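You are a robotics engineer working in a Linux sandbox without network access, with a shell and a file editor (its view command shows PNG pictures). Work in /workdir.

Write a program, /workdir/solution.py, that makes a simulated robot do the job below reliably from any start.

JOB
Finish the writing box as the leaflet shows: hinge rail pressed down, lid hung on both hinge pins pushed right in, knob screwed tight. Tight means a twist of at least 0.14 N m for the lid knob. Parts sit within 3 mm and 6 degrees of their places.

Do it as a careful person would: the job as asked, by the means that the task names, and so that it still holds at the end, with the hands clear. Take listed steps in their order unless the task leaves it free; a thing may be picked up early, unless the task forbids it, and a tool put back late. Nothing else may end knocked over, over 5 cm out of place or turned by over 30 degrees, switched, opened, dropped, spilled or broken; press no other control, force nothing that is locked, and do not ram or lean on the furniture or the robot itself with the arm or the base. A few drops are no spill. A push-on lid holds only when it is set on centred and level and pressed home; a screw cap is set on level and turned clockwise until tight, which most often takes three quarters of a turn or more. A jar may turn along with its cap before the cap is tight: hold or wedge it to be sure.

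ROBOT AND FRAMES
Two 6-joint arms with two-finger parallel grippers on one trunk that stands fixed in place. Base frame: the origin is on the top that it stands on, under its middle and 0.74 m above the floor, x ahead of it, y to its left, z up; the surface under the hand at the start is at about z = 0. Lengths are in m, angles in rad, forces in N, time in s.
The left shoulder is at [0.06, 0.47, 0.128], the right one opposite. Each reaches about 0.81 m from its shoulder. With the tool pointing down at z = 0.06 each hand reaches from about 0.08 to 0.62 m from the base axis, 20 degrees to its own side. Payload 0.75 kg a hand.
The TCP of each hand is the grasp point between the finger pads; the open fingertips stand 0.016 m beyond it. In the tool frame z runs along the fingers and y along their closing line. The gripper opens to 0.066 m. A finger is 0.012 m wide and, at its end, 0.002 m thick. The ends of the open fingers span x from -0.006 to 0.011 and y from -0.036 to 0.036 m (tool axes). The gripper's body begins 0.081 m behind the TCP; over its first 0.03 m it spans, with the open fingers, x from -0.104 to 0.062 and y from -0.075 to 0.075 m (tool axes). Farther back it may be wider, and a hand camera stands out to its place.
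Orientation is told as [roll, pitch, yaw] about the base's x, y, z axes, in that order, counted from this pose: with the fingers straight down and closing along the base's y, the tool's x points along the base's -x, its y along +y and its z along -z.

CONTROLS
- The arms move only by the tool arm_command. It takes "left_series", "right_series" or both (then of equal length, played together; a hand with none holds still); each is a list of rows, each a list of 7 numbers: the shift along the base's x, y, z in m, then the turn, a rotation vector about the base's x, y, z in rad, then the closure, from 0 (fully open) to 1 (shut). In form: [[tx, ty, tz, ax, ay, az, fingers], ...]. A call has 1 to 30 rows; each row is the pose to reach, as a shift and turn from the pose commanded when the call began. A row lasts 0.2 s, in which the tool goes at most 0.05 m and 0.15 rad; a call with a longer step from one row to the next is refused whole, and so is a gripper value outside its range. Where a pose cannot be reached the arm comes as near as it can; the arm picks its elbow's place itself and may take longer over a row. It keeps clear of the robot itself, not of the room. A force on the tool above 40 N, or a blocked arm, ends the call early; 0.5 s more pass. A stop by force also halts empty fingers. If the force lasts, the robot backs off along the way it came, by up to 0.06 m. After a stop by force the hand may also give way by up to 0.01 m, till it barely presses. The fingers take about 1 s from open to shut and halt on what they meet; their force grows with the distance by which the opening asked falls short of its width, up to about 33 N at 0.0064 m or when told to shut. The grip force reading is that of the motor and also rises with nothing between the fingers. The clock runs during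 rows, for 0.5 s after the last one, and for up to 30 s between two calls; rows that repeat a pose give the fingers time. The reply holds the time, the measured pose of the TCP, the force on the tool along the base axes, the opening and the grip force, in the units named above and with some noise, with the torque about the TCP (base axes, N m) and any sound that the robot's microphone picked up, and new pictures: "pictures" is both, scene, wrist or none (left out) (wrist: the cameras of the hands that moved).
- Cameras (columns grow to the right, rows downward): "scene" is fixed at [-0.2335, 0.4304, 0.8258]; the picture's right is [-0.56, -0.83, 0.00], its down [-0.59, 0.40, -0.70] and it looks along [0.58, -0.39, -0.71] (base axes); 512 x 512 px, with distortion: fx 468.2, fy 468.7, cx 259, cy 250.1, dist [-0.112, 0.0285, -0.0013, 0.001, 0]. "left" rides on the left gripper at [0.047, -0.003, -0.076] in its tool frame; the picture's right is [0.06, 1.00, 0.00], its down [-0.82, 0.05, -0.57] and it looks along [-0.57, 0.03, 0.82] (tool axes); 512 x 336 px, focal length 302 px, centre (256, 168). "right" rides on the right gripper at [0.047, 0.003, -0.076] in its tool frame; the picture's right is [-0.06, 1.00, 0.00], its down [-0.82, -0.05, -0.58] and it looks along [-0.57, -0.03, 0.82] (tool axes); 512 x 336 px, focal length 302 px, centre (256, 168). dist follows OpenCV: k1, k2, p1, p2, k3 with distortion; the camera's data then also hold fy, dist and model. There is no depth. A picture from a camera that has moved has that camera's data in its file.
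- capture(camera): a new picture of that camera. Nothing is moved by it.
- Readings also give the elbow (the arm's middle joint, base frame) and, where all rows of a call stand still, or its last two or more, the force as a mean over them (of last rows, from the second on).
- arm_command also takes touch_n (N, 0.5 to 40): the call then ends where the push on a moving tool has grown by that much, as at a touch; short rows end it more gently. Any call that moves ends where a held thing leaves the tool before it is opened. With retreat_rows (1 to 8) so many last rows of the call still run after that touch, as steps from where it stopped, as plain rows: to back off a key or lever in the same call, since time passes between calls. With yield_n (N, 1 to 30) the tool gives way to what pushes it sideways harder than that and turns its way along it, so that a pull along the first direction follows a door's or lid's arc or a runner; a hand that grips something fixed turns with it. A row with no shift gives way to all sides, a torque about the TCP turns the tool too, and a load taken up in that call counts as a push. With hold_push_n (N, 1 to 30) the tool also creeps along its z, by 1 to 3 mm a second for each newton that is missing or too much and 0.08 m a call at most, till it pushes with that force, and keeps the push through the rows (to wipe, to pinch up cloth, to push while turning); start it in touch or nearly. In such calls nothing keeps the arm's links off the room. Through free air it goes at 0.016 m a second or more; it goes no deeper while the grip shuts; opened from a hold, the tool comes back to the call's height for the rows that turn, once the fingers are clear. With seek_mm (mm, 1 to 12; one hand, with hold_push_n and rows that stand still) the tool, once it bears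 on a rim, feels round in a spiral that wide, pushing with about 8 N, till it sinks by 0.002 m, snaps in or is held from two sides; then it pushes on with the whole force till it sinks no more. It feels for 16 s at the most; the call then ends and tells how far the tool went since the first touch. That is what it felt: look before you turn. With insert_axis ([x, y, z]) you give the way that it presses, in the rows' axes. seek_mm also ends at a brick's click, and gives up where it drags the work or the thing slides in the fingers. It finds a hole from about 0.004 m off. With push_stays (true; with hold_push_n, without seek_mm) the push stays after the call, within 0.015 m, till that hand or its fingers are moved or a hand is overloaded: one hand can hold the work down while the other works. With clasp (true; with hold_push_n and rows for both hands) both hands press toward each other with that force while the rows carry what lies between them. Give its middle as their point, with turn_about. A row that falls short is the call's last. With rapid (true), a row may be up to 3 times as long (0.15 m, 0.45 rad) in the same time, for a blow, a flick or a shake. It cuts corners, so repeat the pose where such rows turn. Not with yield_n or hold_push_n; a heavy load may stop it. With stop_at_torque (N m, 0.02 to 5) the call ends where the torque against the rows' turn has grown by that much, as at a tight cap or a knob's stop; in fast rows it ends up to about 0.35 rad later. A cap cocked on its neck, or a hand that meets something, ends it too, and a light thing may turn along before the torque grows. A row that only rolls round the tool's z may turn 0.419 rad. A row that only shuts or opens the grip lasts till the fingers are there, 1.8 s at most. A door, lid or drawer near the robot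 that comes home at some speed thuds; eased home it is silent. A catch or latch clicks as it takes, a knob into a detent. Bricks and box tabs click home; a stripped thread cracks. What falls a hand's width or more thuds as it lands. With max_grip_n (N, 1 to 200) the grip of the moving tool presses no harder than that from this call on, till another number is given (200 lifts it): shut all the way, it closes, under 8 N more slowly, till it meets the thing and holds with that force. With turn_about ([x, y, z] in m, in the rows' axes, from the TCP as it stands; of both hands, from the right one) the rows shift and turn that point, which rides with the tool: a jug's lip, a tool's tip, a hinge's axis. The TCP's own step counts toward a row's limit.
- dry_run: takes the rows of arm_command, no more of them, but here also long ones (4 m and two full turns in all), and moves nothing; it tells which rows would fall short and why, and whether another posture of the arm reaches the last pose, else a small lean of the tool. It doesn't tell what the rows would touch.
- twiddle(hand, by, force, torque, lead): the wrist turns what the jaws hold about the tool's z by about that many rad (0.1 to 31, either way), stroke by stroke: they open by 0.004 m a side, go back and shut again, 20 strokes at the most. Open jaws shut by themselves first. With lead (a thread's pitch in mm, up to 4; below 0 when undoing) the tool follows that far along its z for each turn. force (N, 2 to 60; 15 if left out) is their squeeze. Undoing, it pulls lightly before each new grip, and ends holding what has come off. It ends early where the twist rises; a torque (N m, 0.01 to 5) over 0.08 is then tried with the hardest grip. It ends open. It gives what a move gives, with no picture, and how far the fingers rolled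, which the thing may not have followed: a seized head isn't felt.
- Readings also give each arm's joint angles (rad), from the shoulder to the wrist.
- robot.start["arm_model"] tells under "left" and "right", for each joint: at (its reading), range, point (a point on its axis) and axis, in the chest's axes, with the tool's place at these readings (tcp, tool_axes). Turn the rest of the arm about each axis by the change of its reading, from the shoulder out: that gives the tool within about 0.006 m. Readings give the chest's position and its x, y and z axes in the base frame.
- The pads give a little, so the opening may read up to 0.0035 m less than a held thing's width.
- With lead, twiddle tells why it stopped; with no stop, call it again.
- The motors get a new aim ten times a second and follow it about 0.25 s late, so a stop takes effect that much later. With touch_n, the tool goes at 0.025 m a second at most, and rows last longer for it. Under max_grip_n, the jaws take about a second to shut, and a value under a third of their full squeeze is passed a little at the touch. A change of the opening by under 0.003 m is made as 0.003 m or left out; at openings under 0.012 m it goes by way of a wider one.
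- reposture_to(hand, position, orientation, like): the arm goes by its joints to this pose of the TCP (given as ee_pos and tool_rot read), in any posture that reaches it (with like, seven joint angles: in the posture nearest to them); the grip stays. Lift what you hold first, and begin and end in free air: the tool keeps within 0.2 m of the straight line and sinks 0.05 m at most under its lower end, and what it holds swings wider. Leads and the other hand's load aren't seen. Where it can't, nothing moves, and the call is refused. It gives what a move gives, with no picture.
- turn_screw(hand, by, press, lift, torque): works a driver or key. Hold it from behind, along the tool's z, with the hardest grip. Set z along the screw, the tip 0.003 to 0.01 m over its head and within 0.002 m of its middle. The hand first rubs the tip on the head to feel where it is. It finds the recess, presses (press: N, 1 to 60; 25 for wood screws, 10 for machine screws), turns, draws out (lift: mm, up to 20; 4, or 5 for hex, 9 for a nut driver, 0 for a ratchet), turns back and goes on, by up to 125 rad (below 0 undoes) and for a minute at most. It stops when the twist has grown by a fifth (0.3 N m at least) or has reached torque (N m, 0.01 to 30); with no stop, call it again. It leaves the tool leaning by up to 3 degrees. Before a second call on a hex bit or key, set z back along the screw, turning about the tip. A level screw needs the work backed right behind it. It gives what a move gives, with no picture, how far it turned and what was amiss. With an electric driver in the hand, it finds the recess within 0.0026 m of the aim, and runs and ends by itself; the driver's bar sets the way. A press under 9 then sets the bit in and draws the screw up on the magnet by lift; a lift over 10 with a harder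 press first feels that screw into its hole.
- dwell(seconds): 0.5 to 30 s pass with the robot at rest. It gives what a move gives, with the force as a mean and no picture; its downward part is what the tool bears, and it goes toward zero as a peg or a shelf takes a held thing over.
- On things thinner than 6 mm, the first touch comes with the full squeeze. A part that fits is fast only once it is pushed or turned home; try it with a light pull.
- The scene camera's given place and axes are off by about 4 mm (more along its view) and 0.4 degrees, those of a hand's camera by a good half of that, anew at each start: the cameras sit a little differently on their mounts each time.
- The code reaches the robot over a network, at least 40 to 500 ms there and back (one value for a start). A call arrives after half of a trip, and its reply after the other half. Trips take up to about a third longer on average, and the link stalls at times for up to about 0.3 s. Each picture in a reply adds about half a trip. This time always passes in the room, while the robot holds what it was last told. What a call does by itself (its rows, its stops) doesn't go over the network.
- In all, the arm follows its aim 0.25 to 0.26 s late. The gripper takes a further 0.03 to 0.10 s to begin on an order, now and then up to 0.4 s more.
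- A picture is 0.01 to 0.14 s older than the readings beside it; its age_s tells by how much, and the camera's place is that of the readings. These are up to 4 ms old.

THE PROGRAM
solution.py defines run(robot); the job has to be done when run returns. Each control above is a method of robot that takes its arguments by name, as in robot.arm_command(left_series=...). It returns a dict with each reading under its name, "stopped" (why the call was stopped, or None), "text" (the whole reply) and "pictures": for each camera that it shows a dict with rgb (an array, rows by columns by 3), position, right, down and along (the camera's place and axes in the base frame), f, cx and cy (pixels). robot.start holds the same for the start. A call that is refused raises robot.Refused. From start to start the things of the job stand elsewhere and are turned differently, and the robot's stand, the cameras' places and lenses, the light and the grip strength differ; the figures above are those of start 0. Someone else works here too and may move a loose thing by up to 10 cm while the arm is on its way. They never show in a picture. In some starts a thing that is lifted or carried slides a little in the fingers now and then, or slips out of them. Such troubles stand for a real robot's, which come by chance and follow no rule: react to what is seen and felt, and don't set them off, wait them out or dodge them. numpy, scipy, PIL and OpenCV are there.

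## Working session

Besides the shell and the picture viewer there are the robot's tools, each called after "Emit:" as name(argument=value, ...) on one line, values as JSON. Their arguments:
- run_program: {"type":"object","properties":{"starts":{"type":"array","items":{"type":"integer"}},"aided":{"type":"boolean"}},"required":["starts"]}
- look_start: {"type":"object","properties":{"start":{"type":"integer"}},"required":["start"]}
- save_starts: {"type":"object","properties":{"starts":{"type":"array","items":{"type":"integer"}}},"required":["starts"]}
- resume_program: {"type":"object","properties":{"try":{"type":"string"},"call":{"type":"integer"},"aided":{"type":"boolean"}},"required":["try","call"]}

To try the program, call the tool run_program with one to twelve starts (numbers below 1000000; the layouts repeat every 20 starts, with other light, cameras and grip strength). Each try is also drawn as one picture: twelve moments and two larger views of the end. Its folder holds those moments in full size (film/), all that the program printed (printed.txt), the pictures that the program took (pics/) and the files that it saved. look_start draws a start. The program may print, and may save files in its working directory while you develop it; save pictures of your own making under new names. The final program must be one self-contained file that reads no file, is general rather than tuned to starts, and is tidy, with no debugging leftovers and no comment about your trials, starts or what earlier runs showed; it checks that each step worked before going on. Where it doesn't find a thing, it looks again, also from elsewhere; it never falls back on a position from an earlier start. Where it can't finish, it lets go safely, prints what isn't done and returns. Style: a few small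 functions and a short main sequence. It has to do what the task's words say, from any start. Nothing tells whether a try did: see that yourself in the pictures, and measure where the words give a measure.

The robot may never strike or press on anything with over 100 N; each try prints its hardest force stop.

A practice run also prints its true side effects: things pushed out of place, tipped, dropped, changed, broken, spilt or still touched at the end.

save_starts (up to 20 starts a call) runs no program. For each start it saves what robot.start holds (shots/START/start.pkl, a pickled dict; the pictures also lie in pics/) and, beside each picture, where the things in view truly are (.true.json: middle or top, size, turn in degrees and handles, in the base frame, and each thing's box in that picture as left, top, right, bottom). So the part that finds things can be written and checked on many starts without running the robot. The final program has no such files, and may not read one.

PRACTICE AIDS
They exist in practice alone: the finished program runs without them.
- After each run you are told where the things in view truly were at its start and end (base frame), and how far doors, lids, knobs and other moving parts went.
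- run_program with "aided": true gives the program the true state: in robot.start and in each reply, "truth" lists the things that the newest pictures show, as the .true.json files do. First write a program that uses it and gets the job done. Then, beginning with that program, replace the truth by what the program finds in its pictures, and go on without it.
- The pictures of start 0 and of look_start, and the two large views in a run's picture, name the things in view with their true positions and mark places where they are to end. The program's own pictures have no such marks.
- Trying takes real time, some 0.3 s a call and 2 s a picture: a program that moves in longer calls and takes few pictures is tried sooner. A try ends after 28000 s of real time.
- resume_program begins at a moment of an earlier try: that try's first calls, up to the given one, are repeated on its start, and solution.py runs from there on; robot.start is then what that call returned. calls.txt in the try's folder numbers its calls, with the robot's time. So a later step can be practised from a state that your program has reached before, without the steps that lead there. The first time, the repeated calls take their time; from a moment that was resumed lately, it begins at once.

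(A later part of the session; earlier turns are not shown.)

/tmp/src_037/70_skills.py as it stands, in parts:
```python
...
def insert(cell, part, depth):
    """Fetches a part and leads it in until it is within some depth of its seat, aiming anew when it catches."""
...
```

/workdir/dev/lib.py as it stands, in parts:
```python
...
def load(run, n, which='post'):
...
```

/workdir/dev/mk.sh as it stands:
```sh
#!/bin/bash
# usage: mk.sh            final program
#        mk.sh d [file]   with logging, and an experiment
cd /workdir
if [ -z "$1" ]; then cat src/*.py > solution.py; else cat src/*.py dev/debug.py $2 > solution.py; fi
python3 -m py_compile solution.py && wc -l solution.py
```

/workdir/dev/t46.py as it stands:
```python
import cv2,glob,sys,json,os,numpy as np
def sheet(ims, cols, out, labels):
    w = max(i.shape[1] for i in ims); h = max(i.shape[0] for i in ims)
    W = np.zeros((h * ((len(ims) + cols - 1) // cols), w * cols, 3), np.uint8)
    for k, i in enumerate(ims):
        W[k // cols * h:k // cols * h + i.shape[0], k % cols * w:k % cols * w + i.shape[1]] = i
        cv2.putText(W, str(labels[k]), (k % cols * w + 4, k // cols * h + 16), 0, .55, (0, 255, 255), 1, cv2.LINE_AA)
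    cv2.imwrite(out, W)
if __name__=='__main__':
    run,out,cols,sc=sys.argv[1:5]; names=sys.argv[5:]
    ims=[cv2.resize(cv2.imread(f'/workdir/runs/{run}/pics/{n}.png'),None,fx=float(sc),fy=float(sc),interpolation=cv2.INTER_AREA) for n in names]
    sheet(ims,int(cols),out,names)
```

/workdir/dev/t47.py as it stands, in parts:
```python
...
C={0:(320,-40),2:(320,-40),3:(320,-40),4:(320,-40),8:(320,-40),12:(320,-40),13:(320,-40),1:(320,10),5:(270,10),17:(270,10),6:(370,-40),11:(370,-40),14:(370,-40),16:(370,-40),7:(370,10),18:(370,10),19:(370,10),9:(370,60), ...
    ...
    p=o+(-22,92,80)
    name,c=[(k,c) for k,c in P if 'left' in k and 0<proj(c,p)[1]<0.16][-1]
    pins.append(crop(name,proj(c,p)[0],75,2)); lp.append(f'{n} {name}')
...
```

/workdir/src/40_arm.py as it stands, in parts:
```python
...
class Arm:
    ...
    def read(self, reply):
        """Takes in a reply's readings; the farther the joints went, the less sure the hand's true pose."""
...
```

View /tmp/a.png

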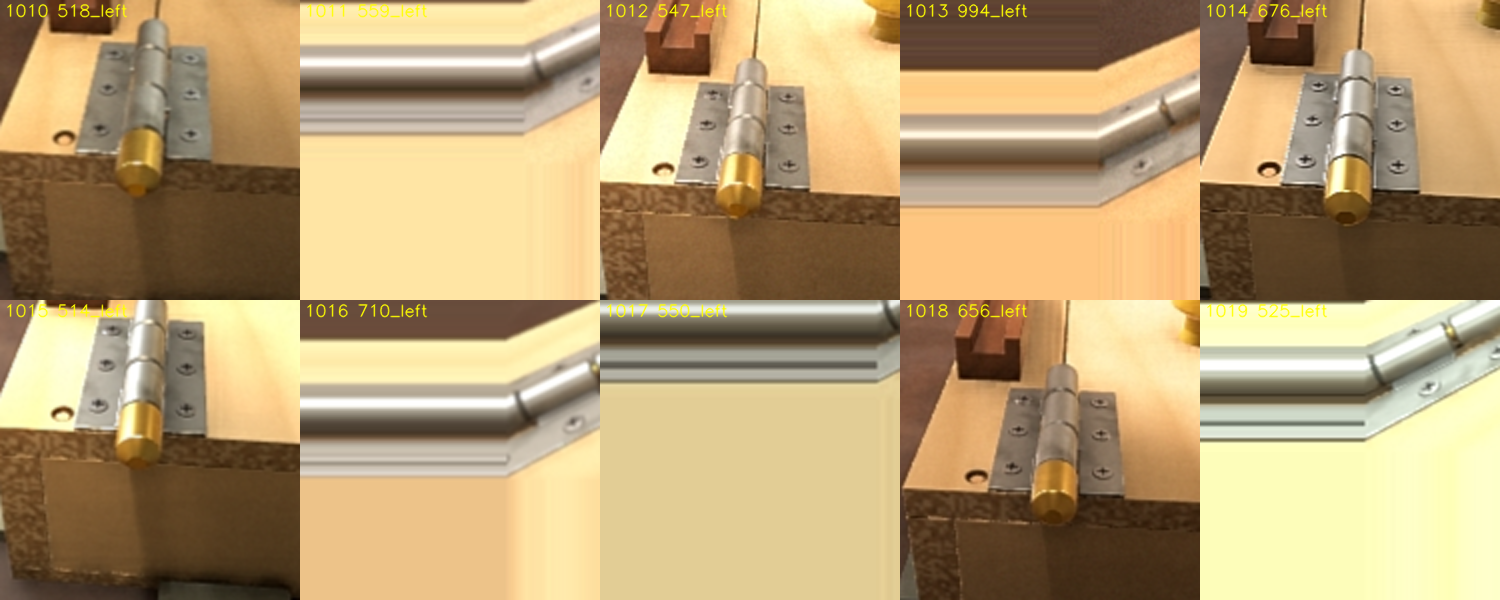

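View /tmp/b.png

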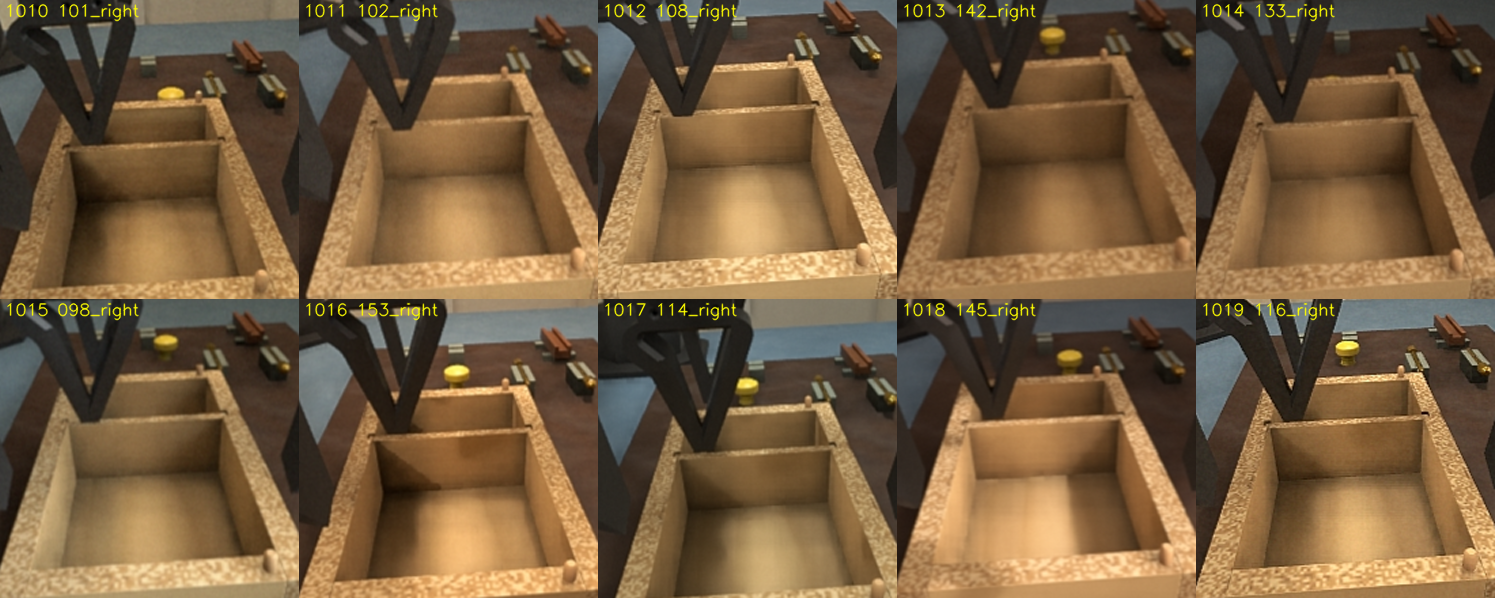

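```bash
cd /workdir && sed -i "s/if 'left' in k and 0<proj(c,p)\[1\]<0.16\]/if 'left' in k and 0<proj(c,p)[1]<0.16 and abs(proj(c,p)[0][0]-256)<120]/" dev/t47.py && python3 dev/t47.py 041 && cat > dev/t48.py <<'E'
import sys,glob,json,os,numpy as np
exec(open('/workdir/dev/t47.py').read().split('pins,parts')[0])
# one letter per picture: where the fingertips were
for d in sorted(glob.glob(f'/workdir/runs/{sys.argv[1]}_*')):
    n=int(d.split('start')[1]); o=np.r_[C[n%20],0]; out=[]
    for f in sorted(glob.glob(d+'/pics/*.json'),key=lambda f:int(os.path.basename(f).split('_')[0])):
        k=os.path.basename(f)[:-5]; c=json.load(open(f))
        if k.startswith('000'): continue
        if 'scene' in k: out.append((k,'SCENE')); continue
        tip=np.array(c['position'])*1000+89*np.array(c['along'])-o
        if tip[2]<95 and abs(tip[1])>115 and abs(tip[1])>(150 if abs(tip[0]+22)<12 and tip[2]>70 else 0): out.append((k,'%s(%d,%d,%d)'%(k.split('_')[1][0].upper(),*tip)))
    print(n,' '.join(f"{k.split('_')[0]}{t}" for k,t in out))
E
python3 dev/t48.py 041
```

```text
1010 001SCENE 039L(-62,224,91) 041L(-9,242,92) 051L(-87,289,76) 110R(83,-246,65) 189R(-61,-260,86) 252L(32,224,74) 311L(92,164,77) 366R(-20,-155,93) 395L(-12,177,62) 475L(95,299,72)
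1011 001SCENE 039L(-81,189,92) 041L(-23,190,92) 050L(-85,290,78) 113R(85,-248,71) 157R(-67,-321,88) 207L(27,223,68) 222L(-22,156,91) 229L(-23,156,92) 259L(88,159,70) 363L(-46,121,62) 454L(87,301,67)
1012 001SCENE 040L(-42,206,90) 042L(15,202,91) 052L(-84,296,77) 119R(82,-248,75) 168R(-51,-264,86) 223L(30,225,70) 241L(-21,157,93) 245L(-22,157,94) 249L(-21,157,94) 279L(89,163,71) 384L(-14,134,64) 492L(88,302,70)
1013 001SCENE 053L(-86,289,79) 151R(88,-248,77) 209R(-49,-247,90) 254L(33,224,72) 304L(90,164,75) 415L(-31,251,94) 418L(-32,240,62) 829L(-89,221,93) 831L(-31,222,93) 834L(-89,219,91) 836L(-29,214,90) 844L(-59,153,63) 921L(93,304,71)
1014 001SCENE 039L(-80,209,90) 041L(-23,212,91) 051L(-85,294,77) 142R(84,-247,74) 222R(-49,-248,90) 268L(30,224,69) 285L(-20,156,93) 296L(-20,156,94) 327L(91,162,70) 442L(-44,149,61) 536L(89,301,69)
1015 001SCENE 050L(-87,288,80) 107R(84,-244,72) 162R(-50,-241,88) 215L(38,224,78) 269L(93,162,79) 388L(-12,251,64) 471L(97,301,75)
1016 001SCENE 040L(-102,211,90) 050L(-87,290,77) 163R(81,-245,69) 256R(-88,-336,82) 319L(29,225,68) 336L(-23,154,93) 343L(-23,155,92) 349L(-23,155,94) 356L(-22,155,94) 398L(91,160,70) 464R(-24,-152,94) 560L(-34,203,63) 652L(88,301,68)
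1017 001SCENE 052L(-83,284,79) 124R(82,-250,67) 208R(-60,-339,82) 265L(27,222,68) 283L(-24,150,94) 313L(90,155,73) 365R(-18,-159,90) 410L(-47,211,64) 480L(89,299,68)
1018 001SCENE 008SCENE 050L(-74,217,90) 060L(-84,293,79) 154R(86,-247,75) 201R(-57,-244,81) 245L(29,224,68) 260L(-21,156,93) 264L(-19,153,90) 271L(-21,155,93) 366L(89,164,71) 470L(-6,216,61) 597L(88,299,70)
1019 001SCENE 052L(-81,294,79) 125R(85,-248,74) 184R(-16,-296,89) 224L(24,222,65) 236L(-24,157,91) 266L(87,160,68) 371L(-35,243,62) 476L(87,300,65)
```

View /tmp/a.png

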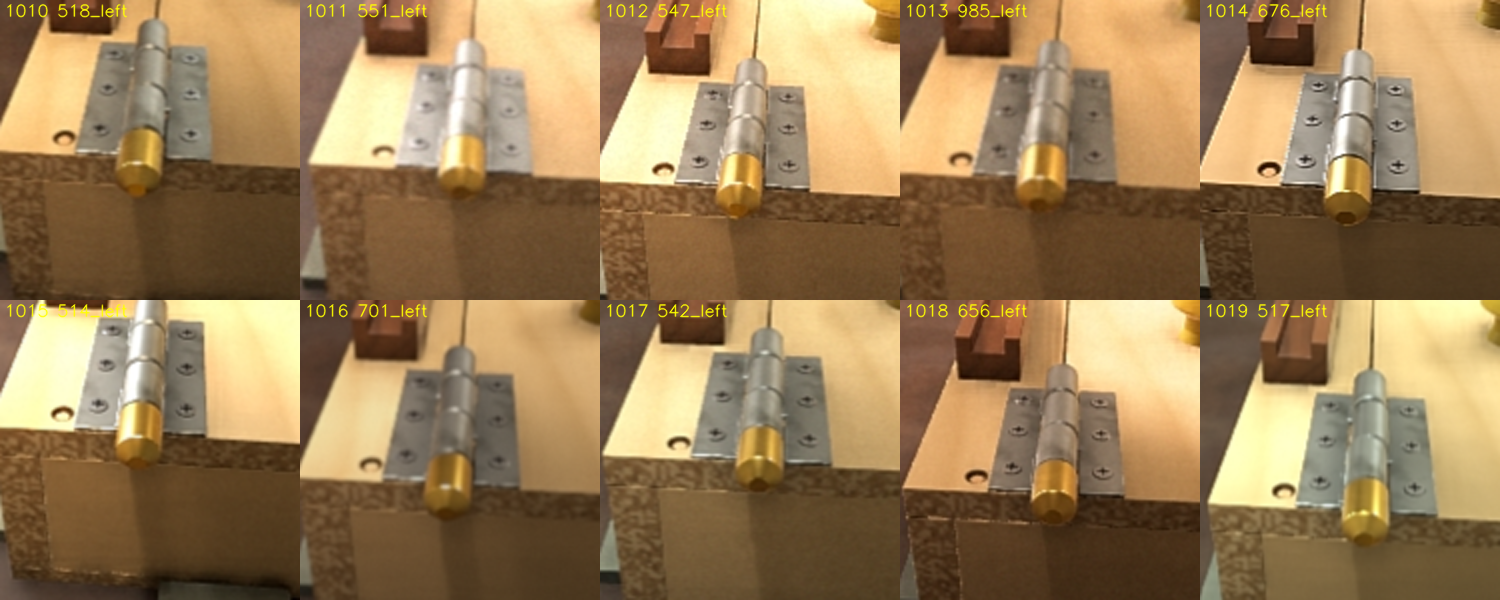

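```bash
cd /workdir && python3 - <<'E'
import sys; sys.path.insert(0,'dev')
from t46 import *
ims,lab=[],[]
for n,cam,a,b in ((1018,'left',245,366),(1014,'left',536,676),(1016,'right',420,560),(1011,'left',454,551)):
    F=[f for f in sorted(glob.glob(f'runs/041_start{n}/pics/*_{cam}.png')) if a<=int(os.path.basename(f)[:3])<=b]
    F=[F[int(k)] for k in np.linspace(0,len(F)-1,12).round()]
    for f in F: ims.append(cv2.resize(cv2.imread(f),None,fx=0.5,fy=0.5,interpolation=cv2.INTER_AREA)); lab.append(f'{n} {os.path.basename(f)[:3]}')
sheet(ims,6,'/tmp/a.png',lab)
E
```

```text
(no output)
```

View /tmp/a.png

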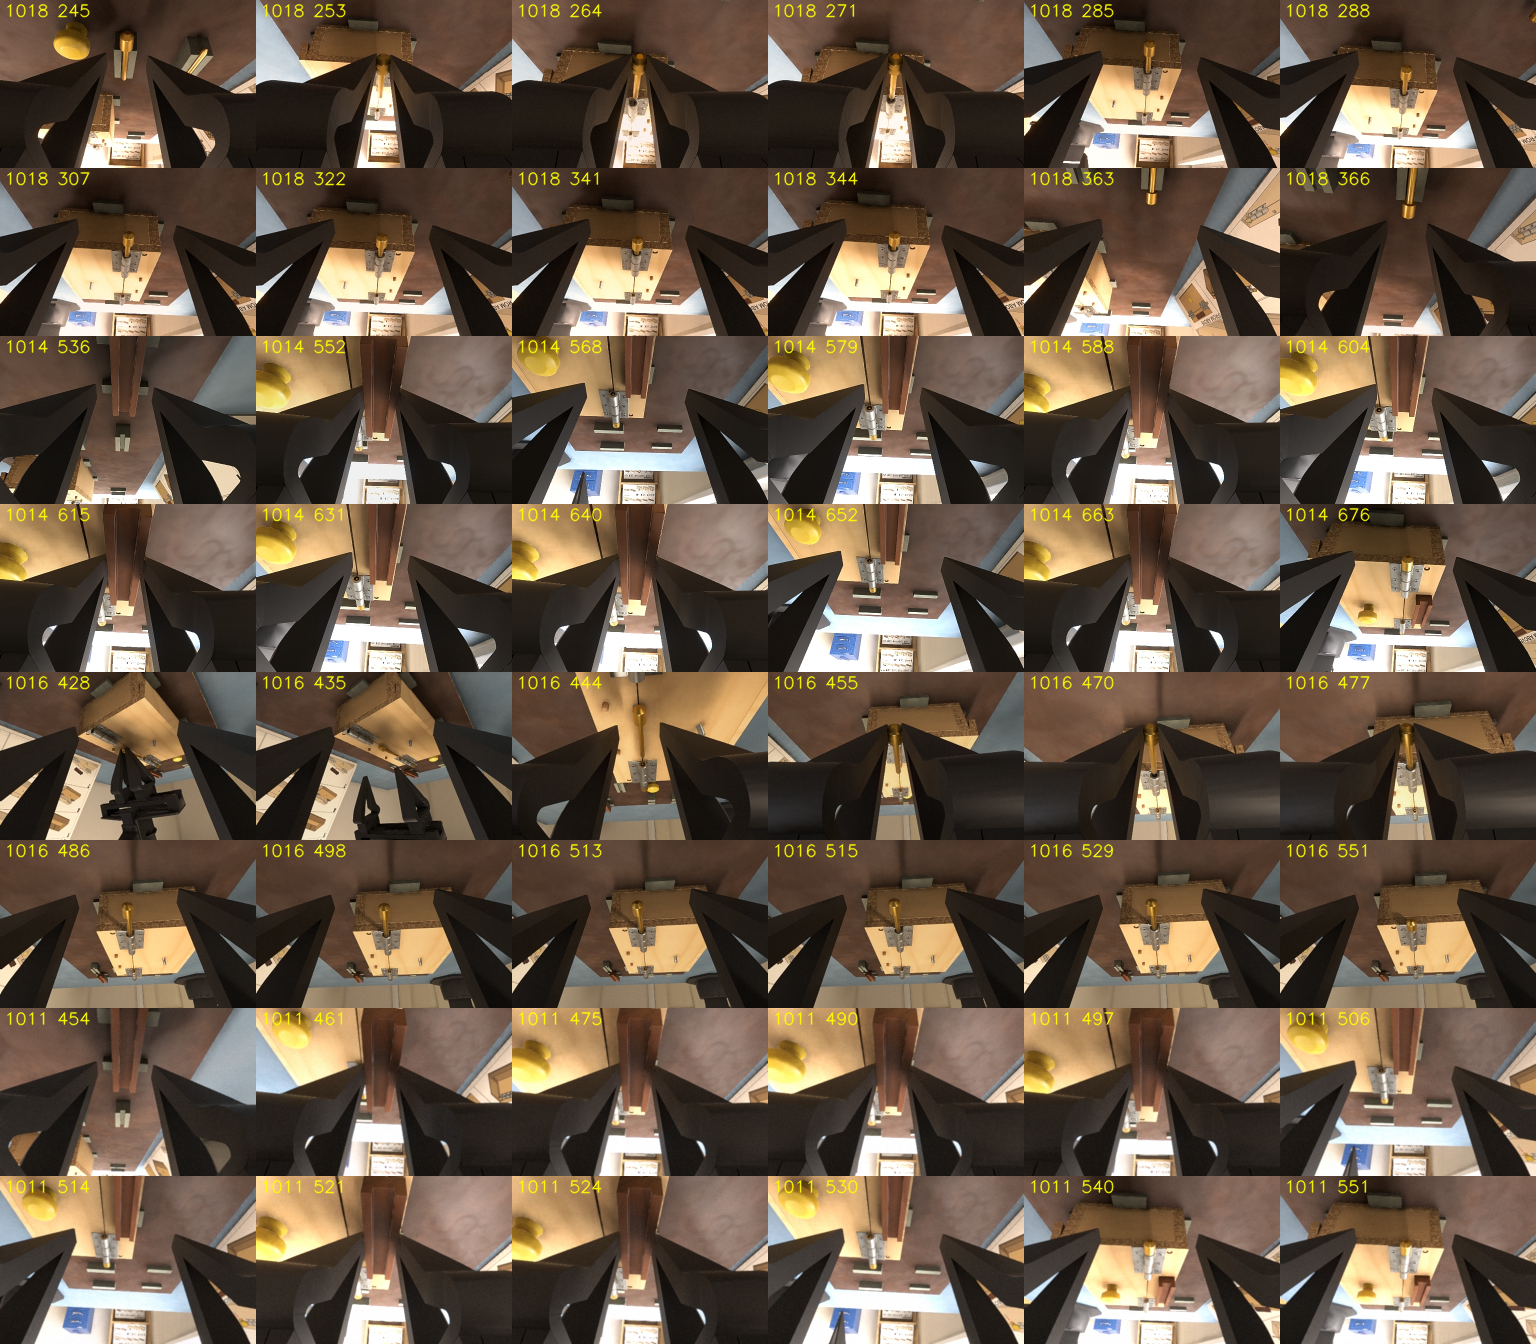

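```bash
cd /workdir && rm -rf /tmp/src_041 && cp -r src /tmp/src_041 && dev/mk.sh d
```

```text
1922 solution.py
```

Emit:
run_program(starts=[1014,1016,1018], aided=true)

```text
start 1014: the program ran to its end; ended at 1081 s after 485 calls; force stops 0; side effects: none; picture: runs/042_start1014/film.png
truly, at the start (base frame, m): box partition middle [0.305, 0.25, 0.039], turned -90.0 degrees; box lid middle [0.324, -0.29, 0.037], turned -90.0 degrees; pen rest middle [0.46, 0.262, 0.031], turned -90.0 degrees; hinge pin middle [0.4, 0.159, 0.033], turned 0.0 degrees; hinge pin middle [0.46, 0.149, 0.033], turned 180.0 degrees; hinge rail middle [0.452, -0.29, 0.037], turned -90.0 degrees; lid knob middle [0.321, 0.108, 0.027], turned -44.0 degrees; plywood writing box middle [0.325, -0.04, 0.044], turned -90.0 degrees; hinged box board middle [0.37, -0.04, 0.018], turned -90.0 degrees; writing box leaflet middle [0.657, -0.021, 0.133], turned -86.0 degrees
truly, at the end (base frame, m): box lid middle [0.304, -0.04, 0.067], turned -90.0 degrees; pen rest middle [0.372, -0.041, 0.082], turned -90.0 degrees; hinge pin middle [0.349, 0.037, 0.079], turned 1.0 degrees; hinge pin middle [0.348, -0.118, 0.079], turned 179.0 degrees; hinge rail middle [0.364, -0.041, 0.075], turned -90.0 degrees; lid knob middle [0.299, -0.04, 0.086], turned -52.0 degrees; plywood writing box middle [0.325, -0.04, 0.044], turned -90.0 degrees; hinged box board middle [0.37, -0.04, 0.018], turned -90.0 degrees

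start 1016: the program ran to its end; ended at 1109 s after 512 calls; force stops 0; side effects: none; picture: runs/042_start1016/film.png
truly, at the start (base frame, m): box partition middle [0.305, 0.25, 0.039], turned -90.0 degrees; box lid middle [0.288, -0.371, 0.033], turned 19.0 degrees; pen rest middle [0.46, 0.262, 0.031], turned -90.0 degrees; hinge pin middle [0.4, 0.159, 0.033], turned 0.0 degrees; hinge pin middle [0.46, 0.149, 0.033], turned 180.0 degrees; hinge rail middle [0.452, -0.29, 0.037], turned -90.0 degrees; lid knob middle [0.333, 0.167, 0.027], turned -77.0 degrees; writing box leaflet middle [0.667, -0.125, 0.133], turned -93.0 degrees
truly, at the end (base frame, m): box lid middle [0.303, -0.039, 0.067], turned -90.0 degrees; pen rest middle [0.372, -0.04, 0.082], turned -90.0 degrees; hinge pin middle [0.348, -0.117, 0.079], turned 179.0 degrees; hinge rail middle [0.364, -0.04, 0.075], turned -90.0 degrees; lid knob middle [0.299, -0.039, 0.086], turned -104.0 degrees; plywood writing box middle [0.325, -0.039, 0.044], turned -90.0 degrees; hinged box board middle [0.37, -0.04, 0.018], turned -90.0 degrees; writing box leaflet middle [0.667, -0.125, 0.133], turned -93.0 degrees

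start 1018: the program ran to its end; ended at 1645 s after 605 calls; force stops 0; side effects: none; picture: runs/042_start1018/film.png
truly, at the start (base frame, m): box partition middle [0.305, 0.3, 0.039], turned -90.0 degrees; box lid middle [0.312, -0.226, 0.03], turned -174.0 degrees; pen rest middle [0.46, 0.312, 0.031], turned -90.0 degrees; hinge pin middle [0.4, 0.209, 0.033], turned 0.0 degrees; hinge pin middle [0.46, 0.199, 0.033], turned 180.0 degrees; hinge rail middle [0.452, -0.24, 0.037], turned -90.0 degrees; lid knob middle [0.359, 0.223, 0.027], turned -11.0 degrees
truly, at the end (base frame, m): box lid middle [0.304, 0.009, 0.067], turned -90.0 degrees; pen rest middle [0.372, 0.01, 0.082], turned -90.0 degrees; hinge pin middle [0.348, -0.068, 0.079], turned 179.0 degrees; hinge rail middle [0.364, 0.009, 0.075], turned -90.0 degrees; lid knob middle [0.299, 0.009, 0.086], turned -34.0 degrees; plywood writing box middle [0.325, 0.009, 0.044], turned -90.0 degrees; hinged box board middle [0.37, 0.01, 0.018], turned -90.0 degrees; writing box leaflet middle [0.659, 0.037, 0.133], turned -94.0 degrees
```

```bash
cd /workdir && dev/mk.sh; cmp solution.py /tmp/solution_041.py && echo restored; for d in runs/042_*; do echo "== $d"; cat $d/printed.txt; grep -h "TROUBLE\|FATAL\|^drive_pin\|=====" $d/log.txt | cut -c1-120 | tr '\n' ';'; echo; done
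```

```text
1779 solution.py
restored
== runs/042_start1014
========= search lid clock 25.4;========= search knob clock 51.7;========= fit_partition partition clock 88.4;========= fit_rail hinge rail clock 199.1;========= fit_lid lid clock 274.6;========= fit_pin left pin clock 383.9;========= fit_pin right pin clock 471.9;========= fit_knob knob clock 631.3;========= fit_rest pen rest clock 940.6;========= fit_pin left pin clock 1031.2;========= fit_pin right pin clock 1045.7;
== runs/042_start1016
========= search lid clock 26.0;========= search knob clock 51.3;========= fit_partition partition clock 83.9;========= fit_rail hinge rail clock 177.3;========= fit_lid lid clock 270.8;========= fit_pin left pin clock 398.7;========= fit_pin right pin clock 486.7;drive_pin right pin 4;========= fit_knob knob clock 674.8;========= fit_rest pen rest clock 988.4;========= fit_pin left pin clock 1059.0;========= fit_pin right pin clock 1074.8;
== runs/042_start1018
========= search lid clock 49.4;========= search knob clock 77.7;========= fit_partition partition clock 113.1;========= fit_rail hinge rail clock 235.4;========= fit_lid lid clock 322.4;========= fit_pin left pin clock 411.3;drive_pin left pin 4;========= fit_pin right pin clock 522.0;drive_pin right pin 4;========= fit_knob knob clock 754.3;========= fit_rest pen rest clock 1437.7;========= fit_pin left pin clock 1553.3;drive_pin left pin 4;========= fit_pin right pin clock 1604.4;
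```

```bash
cd /workdir && cmp solution.py /tmp/solution_041.py && echo same; grep -h "rolled\|strokes\|stopped:\|heard" runs/042_start1018/log.txt | cut -c1-140; grep twiddle runs/042_start1018/calls.txt
```

```text
same
   TEXT call 132 heard: snap
   TEXT call 391 fingers rolled: 4.067
   TEXT call 391 strokes: 7
   TEXT call 391 stopped: the arm has no room for the strokes
   TEXT call 403 fingers rolled: 6.528
   TEXT call 403 strokes: 5
   TEXT call 431 fingers rolled: 3.491
   TEXT call 431 strokes: 4
   TEXT call 452 fingers rolled: 3.718
   TEXT call 452 strokes: 5
   TEXT call 452 stopped: the arm has no room for the strokes
   TEXT call 465 fingers rolled: 5.917
   TEXT call 465 strokes: 8
   TEXT call 486 fingers rolled: 0.663
   TEXT call 486 strokes: 2
   TEXT call 486 stopped: the twist at the wrist rose to the torque asked for
   TEXT call 499 fingers rolled: 0.14
   TEXT call 499 strokes: 2
   TEXT call 499 stopped: the twist at the wrist rose to the torque asked for
391 915.9 s twiddle
403 1015.4 s twiddle
431 1153.2 s twiddle
452 1232.6 s twiddle
465 1324.9 s twiddle
486 1385.0 s twiddle
499 1424.1 s twiddle
```

Emit:
run_program(starts=[2020,2021,2022,2023,2024,2025,2026,2027,2028,2029])

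```text
start 2020: the program ran to its end; ended at 953 s after 489 calls; force stops 0; side effects: none; picture: runs/043_start2020/film.png
truly, at the start (base frame, m): box partition middle [0.255, 0.25, 0.039], turned -90.0 degrees; box lid middle [0.272, -0.307, 0.037], turned 86.0 degrees; pen rest middle [0.41, 0.262, 0.031], turned -90.0 degrees; hinge pin middle [0.35, 0.159, 0.033], turned 0.0 degrees; hinge pin middle [0.41, 0.149, 0.033], turned 180.0 degrees; hinge rail middle [0.402, -0.29, 0.037], turned -90.0 degrees; lid knob middle [0.28, 0.206, 0.027], turned -20.0 degrees
truly, at the end (base frame, m): box lid middle [0.254, -0.04, 0.067], turned -90.0 degrees; pen rest middle [0.322, -0.041, 0.082], turned -90.0 degrees; hinge pin middle [0.298, -0.118, 0.079], turned 179.0 degrees; hinge rail middle [0.314, -0.041, 0.075], turned -91.0 degrees; lid knob middle [0.249, -0.04, 0.086], turned -31.0 degrees; plywood writing box middle [0.275, -0.04, 0.044], turned -90.0 degrees; hinged box board middle [0.32, -0.04, 0.018], turned -90.0 degrees; writing box leaflet middle [0.612, 0.032, 0.133], turned -92.0 degrees

start 2021: the program ran to its end; ended at 947 s after 464 calls; force stops 0; side effects: none; picture: runs/043_start2021/film.png
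truly, at the start (base frame, m): box partition middle [0.255, 0.3, 0.039], turned -90.0 degrees; box lid middle [0.274, -0.24, 0.037], turned -90.0 degrees; pen rest middle [0.41, 0.312, 0.031], turned -90.0 degrees; hinge pin middle [0.35, 0.209, 0.033], turned 0.0 degrees; hinge pin middle [0.41, 0.199, 0.033], turned 180.0 degrees; hinge rail middle [0.402, -0.24, 0.037], turned -90.0 degrees; lid knob middle [0.273, 0.261, 0.027], turned -175.0 degrees
truly, at the end (base frame, m): box lid middle [0.254, 0.009, 0.067], turned -90.0 degrees; pen rest middle [0.322, 0.009, 0.082], turned -89.0 degrees; hinge pin middle [0.299, -0.068, 0.079], turned 180.0 degrees; hinge rail middle [0.315, 0.009, 0.075], turned -90.0 degrees; lid knob middle [0.249, 0.009, 0.086], turned -159.0 degrees; plywood writing box middle [0.275, 0.009, 0.044], turned -90.0 degrees; hinged box board middle [0.32, 0.01, 0.018], turned -90.0 degrees; writing box leaflet middle [0.608, -0.032, 0.133], turned -90.0 degrees

start 2022: the program ran to its end; ended at 1064 s after 526 calls; force stops 0; side effects: none; picture: runs/043_start2022/film.png
truly, at the start (base frame, m): box partition middle [0.255, 0.25, 0.039], turned -90.0 degrees; box lid middle [0.239, -0.354, 0.035], turned 41.0 degrees; pen rest middle [0.41, 0.262, 0.031], turned -90.0 degrees; hinge pin middle [0.35, 0.159, 0.033], turned 0.0 degrees; hinge pin middle [0.41, 0.149, 0.033], turned 180.0 degrees; hinge rail middle [0.402, -0.29, 0.037], turned -90.0 degrees; lid knob middle [0.286, 0.11, 0.027], turned 60.0 degrees
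truly, at the end (base frame, m): box lid middle [0.254, -0.04, 0.067], turned -90.0 degrees; pen rest middle [0.322, -0.041, 0.082], turned -90.0 degrees; hinge pin middle [0.299, 0.036, 0.079], turned 0.0 degrees; hinge pin middle [0.298, -0.118, 0.079], turned 179.0 degrees; hinge rail middle [0.314, -0.041, 0.075], turned -90.0 degrees; lid knob middle [0.249, -0.04, 0.086], turned 55.0 degrees; plywood writing box middle [0.275, -0.041, 0.044], turned -90.0 degrees; hinged box board middle [0.32, -0.04, 0.018], turned -90.0 degrees

start 2023: the program ran to its end; ended at 1044 s after 513 calls; force stops 0; side effects: none; picture: runs/043_start2023/film.png
truly, at the start (base frame, m): box partition middle [0.255, 0.25, 0.039], turned -90.0 degrees; box lid middle [0.274, -0.29, 0.037], turned -90.0 degrees; pen rest middle [0.41, 0.262, 0.031], turned -90.0 degrees; hinge pin middle [0.35, 0.159, 0.033], turned 0.0 degrees; hinge pin middle [0.41, 0.149, 0.033], turned 180.0 degrees; hinge rail middle [0.402, -0.29, 0.037], turned -90.0 degrees; lid knob middle [0.254, 0.092, 0.027], turned -146.0 degrees; writing box leaflet middle [0.612, -0.122, 0.133], turned -86.0 degrees
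truly, at the end (base frame, m): box lid middle [0.253, -0.04, 0.067], turned -90.0 degrees; pen rest middle [0.321, -0.041, 0.082], turned -90.0 degrees; hinge pin middle [0.298, 0.037, 0.079], turned 1.0 degrees; hinge pin middle [0.298, -0.118, 0.079], turned 179.0 degrees; hinge rail middle [0.314, -0.04, 0.075], turned -90.0 degrees; lid knob middle [0.249, -0.04, 0.086], turned -143.0 degrees; plywood writing box middle [0.275, -0.04, 0.044], turned -90.0 degrees; hinged box board middle [0.32, -0.04, 0.018], turned -90.0 degrees; writing box leaflet middle [0.612, -0.122, 0.133], turned -86.0 degrees

start 2024: the program ran to its end; ended at 1122 s after 537 calls; force stops 0; side effects: none; picture: runs/043_start2024/film.png
truly, at the start (base frame, m): box partition middle [0.255, 0.25, 0.039], turned -90.0 degrees; box lid middle [0.28, -0.301, 0.037], turned 103.0 degrees; pen rest middle [0.41, 0.262, 0.031], turned -90.0 degrees; hinge pin middle [0.35, 0.159, 0.033], turned 0.0 degrees; hinge pin middle [0.41, 0.149, 0.033], turned 180.0 degrees; hinge rail middle [0.402, -0.29, 0.037], turned -90.0 degrees; lid knob middle [0.306, 0.208, 0.027], turned 58.0 degrees; writing box leaflet middle [0.609, -0.155, 0.133], turned -88.0 degrees
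truly, at the end (base frame, m): box lid middle [0.254, -0.041, 0.067], turned -90.0 degrees; pen rest middle [0.322, -0.041, 0.082], turned -90.0 degrees; hinge pin middle [0.298, -0.118, 0.079], turned 179.0 degrees; hinge rail middle [0.315, -0.041, 0.075], turned -90.0 degrees; lid knob middle [0.249, -0.041, 0.086], turned 33.0 degrees; plywood writing box middle [0.275, -0.041, 0.044], turned -90.0 degrees; hinged box board middle [0.32, -0.04, 0.018], turned -90.0 degrees; writing box leaflet middle [0.609, -0.155, 0.133], turned -88.0 degrees

start 2025: the program ran to its end; ended at 1313 s after 640 calls; force stops 0; side effects: none; picture: runs/043_start2025/film.png
truly, at the start (base frame, m): box partition middle [0.205, 0.3, 0.039], turned -90.0 degrees; box lid middle [0.224, -0.24, 0.037], turned -90.0 degrees; pen rest middle [0.36, 0.312, 0.031], turned -90.0 degrees; hinge pin middle [0.3, 0.209, 0.033], turned 0.0 degrees; hinge pin middle [0.36, 0.199, 0.033], turned 180.0 degrees; hinge rail middle [0.352, -0.24, 0.037], turned -90.0 degrees; lid knob middle [0.195, 0.133, 0.027], turned -90.0 degrees
truly, at the end (base frame, m): box lid middle [0.204, 0.01, 0.067], turned -90.0 degrees; pen rest middle [0.273, 0.009, 0.082], turned -90.0 degrees; hinge pin middle [0.249, -0.068, 0.079], turned 179.0 degrees; hinge rail middle [0.265, 0.009, 0.075], turned -90.0 degrees; lid knob middle [0.2, 0.009, 0.086], turned -77.0 degrees; plywood writing box middle [0.226, 0.009, 0.044], turned -90.0 degrees; hinged box board middle [0.27, 0.01, 0.018], turned -90.0 degrees; writing box leaflet middle [0.548, -0.027, 0.133], turned -90.0 degrees

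start 2026: the program ran to its end; ended at 1278 s after 683 calls; force stops 0; side effects: none; picture: runs/043_start2026/film.png
truly, at the start (base frame, m): box partition middle [0.305, 0.25, 0.039], turned -90.0 degrees; box lid middle [0.324, -0.29, 0.037], turned -90.0 degrees; pen rest middle [0.46, 0.262, 0.031], turned -90.0 degrees; hinge pin middle [0.4, 0.159, 0.033], turned 0.0 degrees; hinge pin middle [0.46, 0.149, 0.033], turned 180.0 degrees; hinge rail middle [0.452, -0.29, 0.037], turned -90.0 degrees; lid knob middle [0.347, 0.144, 0.027], turned 45.0 degrees; plywood writing box middle [0.325, -0.04, 0.044], turned -90.0 degrees; hinged box board middle [0.37, -0.04, 0.018], turned -90.0 degrees; writing box leaflet middle [0.654, -0.056, 0.133], turned -88.0 degrees
truly, at the end (base frame, m): box lid middle [0.304, -0.04, 0.067], turned -90.0 degrees; pen rest middle [0.372, -0.041, 0.082], turned -90.0 degrees; hinge pin middle [0.349, 0.037, 0.079], turned 0.0 degrees; hinge pin middle [0.348, -0.118, 0.079], turned 0.0 degrees; hinge rail middle [0.364, -0.041, 0.075], turned -90.0 degrees; lid knob middle [0.299, -0.04, 0.086], turned 24.0 degrees; plywood writing box middle [0.325, -0.04, 0.044], turned -90.0 degrees; hinged box board middle [0.37, -0.04, 0.018], turned -90.0 degrees

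start 2027: the program ran to its end; ended at 1083 s after 524 calls; force stops 0; side effects: none; picture: runs/043_start2027/film.png
truly, at the start (base frame, m): box partition middle [0.305, 0.3, 0.039], turned -90.0 degrees; box lid middle [0.312, -0.315, 0.029], turned -171.0 degrees; pen rest middle [0.46, 0.312, 0.031], turned -90.0 degrees; hinge pin middle [0.4, 0.209, 0.033], turned 0.0 degrees; hinge pin middle [0.46, 0.199, 0.033], turned 180.0 degrees; hinge rail middle [0.452, -0.24, 0.037], turned -90.0 degrees; lid knob middle [0.289, 0.235, 0.027], turned -144.0 degrees; plywood writing box middle [0.325, 0.01, 0.044], turned -90.0 degrees
truly, at the end (base frame, m): box lid middle [0.304, 0.01, 0.067], turned -90.0 degrees; pen rest middle [0.372, 0.009, 0.082], turned -90.0 degrees; hinge pin middle [0.348, -0.068, 0.079], turned 179.0 degrees; hinge rail middle [0.365, 0.009, 0.075], turned -90.0 degrees; lid knob middle [0.299, 0.01, 0.086], turned 174.0 degrees; plywood writing box middle [0.325, 0.009, 0.044], turned -90.0 degrees; hinged box board middle [0.37, 0.01, 0.018], turned -90.0 degrees; writing box leaflet middle [0.666, -0.036, 0.133], turned -91.0 degrees

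start 2028: the program ran to its end; ended at 981 s after 540 calls; force stops 0; side effects: none; picture: runs/043_start2028/film.png
truly, at the start (base frame, m): box partition middle [0.255, 0.25, 0.039], turned -90.0 degrees; box lid middle [0.274, -0.29, 0.037], turned -90.0 degrees; pen rest middle [0.41, 0.262, 0.031], turned -90.0 degrees; hinge pin middle [0.35, 0.159, 0.033], turned 0.0 degrees; hinge pin middle [0.41, 0.149, 0.033], turned 180.0 degrees; hinge rail middle [0.402, -0.29, 0.037], turned -90.0 degrees; lid knob middle [0.308, 0.208, 0.027], turned -34.0 degrees; writing box leaflet middle [0.612, -0.099, 0.133], turned -95.0 degrees
truly, at the end (base frame, m): box lid middle [0.254, -0.041, 0.067], turned -90.0 degrees; pen rest middle [0.322, -0.041, 0.082], turned -90.0 degrees; hinge pin middle [0.298, 0.036, 0.079], turned 0.0 degrees; hinge pin middle [0.298, -0.118, 0.079], turned 0.0 degrees; hinge rail middle [0.314, -0.041, 0.075], turned -90.0 degrees; lid knob middle [0.249, -0.041, 0.086], turned -54.0 degrees; plywood writing box middle [0.275, -0.041, 0.044], turned -90.0 degrees; hinged box board middle [0.32, -0.04, 0.018], turned -90.0 degrees; writing box leaflet middle [0.612, -0.099, 0.133], turned -95.0 degrees

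start 2029: the program ran to its end; ended at 1097 s after 573 calls; force stops 0; side effects: none; picture: runs/043_start2029/film.png
truly, at the start (base frame, m): box partition middle [0.305, 0.35, 0.039], turned -90.0 degrees; box lid middle [0.324, -0.19, 0.037], turned -90.0 degrees; pen rest middle [0.46, 0.362, 0.031], turned -90.0 degrees; hinge pin middle [0.4, 0.259, 0.033], turned 0.0 degrees; hinge pin middle [0.46, 0.249, 0.033], turned 180.0 degrees; hinge rail middle [0.452, -0.19, 0.037], turned -90.0 degrees; lid knob middle [0.314, 0.216, 0.027], turned -21.0 degrees; plywood writing box middle [0.325, 0.06, 0.044], turned -90.0 degrees; hinged box board middle [0.37, 0.06, 0.018], turned -90.0 degrees
truly, at the end (base frame, m): box lid middle [0.304, 0.06, 0.067], turned -90.0 degrees; pen rest middle [0.372, 0.059, 0.082], turned -90.0 degrees; hinge pin middle [0.348, -0.018, 0.079], turned 179.0 degrees; hinge rail middle [0.364, 0.06, 0.075], turned -91.0 degrees; lid knob middle [0.299, 0.06, 0.086], turned -37.0 degrees; plywood writing box middle [0.325, 0.06, 0.044], turned -90.0 degrees; hinged box board middle [0.37, 0.06, 0.018], turned -90.0 degrees; writing box leaflet middle [0.66, 0.001, 0.133], turned -86.0 degrees
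```

```bash
cd /workdir; for d in runs/043_*; do echo "== $d printed: [$(cat $d/printed.txt)] twiddles: $(grep -c twiddle $d/calls.txt)"; done; python3 dev/t48.py 043; rm -f /tmp/a.png /tmp/b.png; python3 dev/t47.py 043; ls /tmp/a.png /tmp/b.png
```

```text
== runs/043_start2020 printed: [] twiddles: 3
== runs/043_start2021 printed: [] twiddles: 4
== runs/043_start2022 printed: [] twiddles: 3
== runs/043_start2023 printed: [] twiddles: 3
== runs/043_start2024 printed: [] twiddles: 4
== runs/043_start2025 printed: [] twiddles: 3
== runs/043_start2026 printed: [] twiddles: 3
== runs/043_start2027 printed: [] twiddles: 4
== runs/043_start2028 printed: [] twiddles: 3
== runs/043_start2029 printed: [] twiddles: 4
2020 001SCENE 041L(-24,315,89) 052L(-86,293,78) 113R(82,-247,69) 166R(-49,-273,89) 232L(31,226,69) 275L(89,164,71) 361L(-38,248,61) 461L(90,302,70)
2021 001SCENE 052L(-84,293,78) 124R(80,-245,69) 169R(-49,-244,87) 210L(31,224,70) 227L(-20,156,93) 231L(-21,156,93) 261L(88,161,71) 320R(-22,-151,94) 354L(-45,251,60) 452L(90,301,68)
2022 001SCENE 040L(-58,218,86) 042L(2,216,85) 051L(-77,294,77) 113R(84,-246,72) 170R(-87,-319,86) 207L(27,239,94) 211L(28,226,63) 229L(-22,157,87) 237L(-21,157,87) 267L(91,162,66) 398L(-25,153,93) 402L(-27,149,58) 508L(87,303,64)
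2023 001SCENE 039L(-87,195,91) 041L(-29,187,93) 054L(-81,288,78) 128R(90,-247,79) 179R(-48,-246,93) 223L(28,222,70) 244L(-22,153,92) 261L(-20,152,92) 265L(-21,151,93) 296L(90,159,71) 397L(-63,128,60) 488L(87,303,66)
2024 001SCENE 041L(1,311,90) 053L(-87,286,79) 152R(85,-247,74) 207R(-38,-265,87) 249L(30,224,69) 314L(89,158,72) 425L(-12,240,64) 527L(88,301,68)
2025 001SCENE 039L(-95,187,90) 041L(-38,179,91) 050L(-90,288,78) 082L(-76,188,92) 085L(-76,187,57) 187R(86,-245,73) 276R(-49,-240,91) 317L(30,225,71) 368L(88,159,74) 504L(-75,119,62) 527L(-90,182,91) 529L(-33,175,88) 634L(88,302,70)
2026 001SCENE 038L(-90,186,91) 050L(-85,288,80) 202R(84,-247,71) 288R(-44,-252,87) 320R(-83,-206,84) 364L(31,222,70) 409L(91,158,75) 473R(-19,-158,94) 538L(-20,178,68) 613L(93,301,69)
2027 001SCENE 050L(-82,296,77) 126R(81,-246,70) 180R(-54,-330,83) 238L(31,223,69) 256L(-20,157,93) 271L(-20,156,93) 277L(-19,155,94) 307L(92,163,69) 383L(-76,231,93) 386L(-74,227,60) 473L(92,299,70)
2028 001SCENE 040L(4,311,90) 051L(-86,286,79) 143R(87,-248,76) 223R(-50,-249,89) 291L(26,220,71) 346L(87,161,71) 426L(-10,240,65) 510L(89,300,66)
2029 001SCENE 037L(-93,210,89) 039L(-37,222,92) 048L(-82,291,77) 135R(91,-251,79) 195R(-48,-252,89) 238L(21,237,92) 241L(24,223,62) 254L(-25,153,87) 259L(-23,150,83) 266L(-23,154,87) 271L(-23,153,89) 302L(88,157,65) 425L(-53,148,60) 532L(84,314,91) 535L(87,299,62)
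/tmp/a.png
/tmp/b.png
```

View /tmp/a.png

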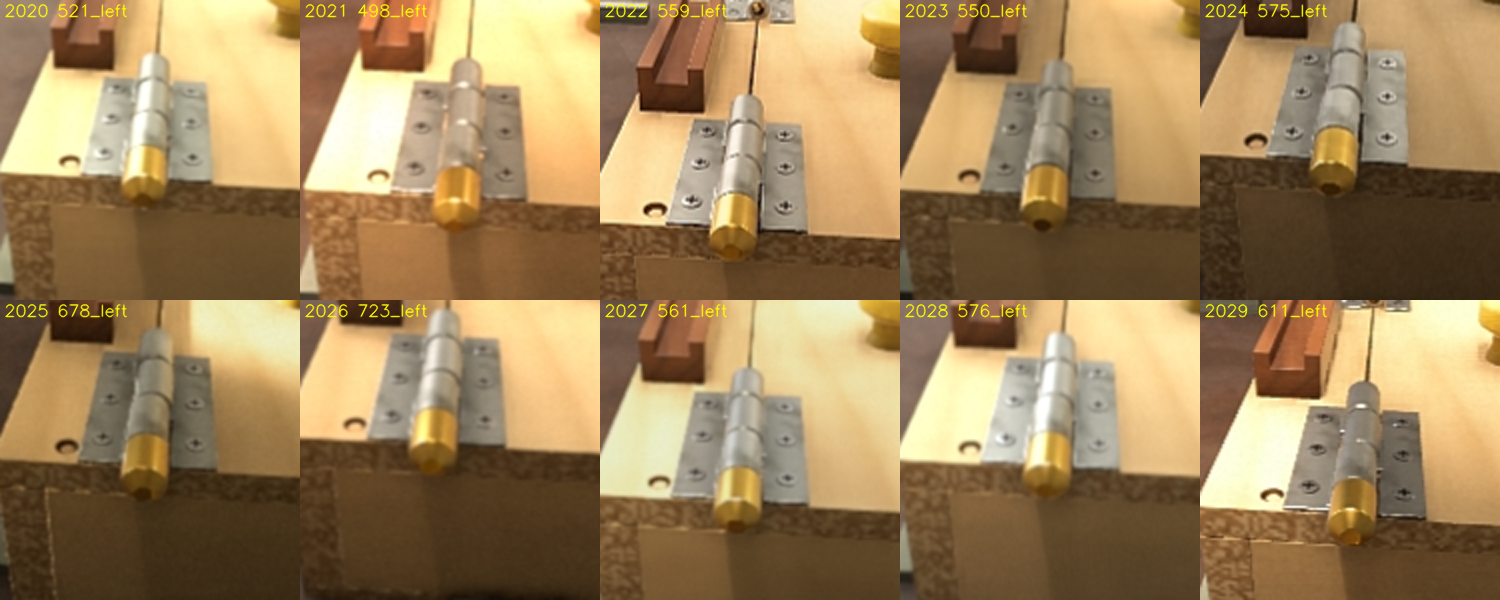

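View /tmp/b.png

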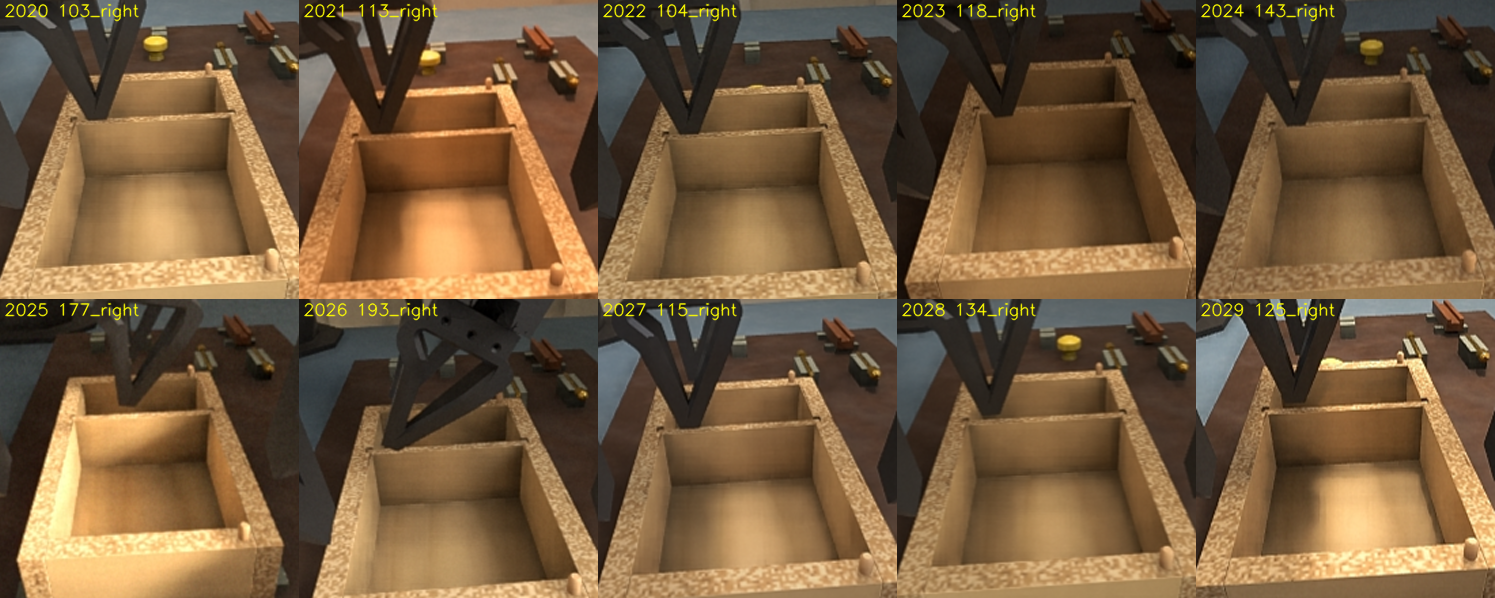

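```bash
cd /workdir && python3 - <<'E'
import sys; sys.path.insert(0,'dev')
from t46 import *
ims,lab=[],[]
for n,cam,a,b,k in ((2025,'left',48,135,12),(2025,'left',500,560,12),(2026,'left',48,150,6),(2026,'right',284,345,12)):
    F=[f for f in sorted(glob.glob(f'runs/043_start{n}/pics/*_{cam}.png')) if a<=int(os.path.basename(f)[:3])<=b]
    F=[F[int(j)] for j in np.linspace(0,len(F)-1,k).round()]
    for f in F: ims.append(cv2.resize(cv2.imread(f),None,fx=0.5,fy=0.5,interpolation=cv2.INTER_AREA)); lab.append(f'{n} {os.path.basename(f)[:5]}')
sheet(ims,6,'/tmp/a.png',lab)
E
```

```text
(no output)
```

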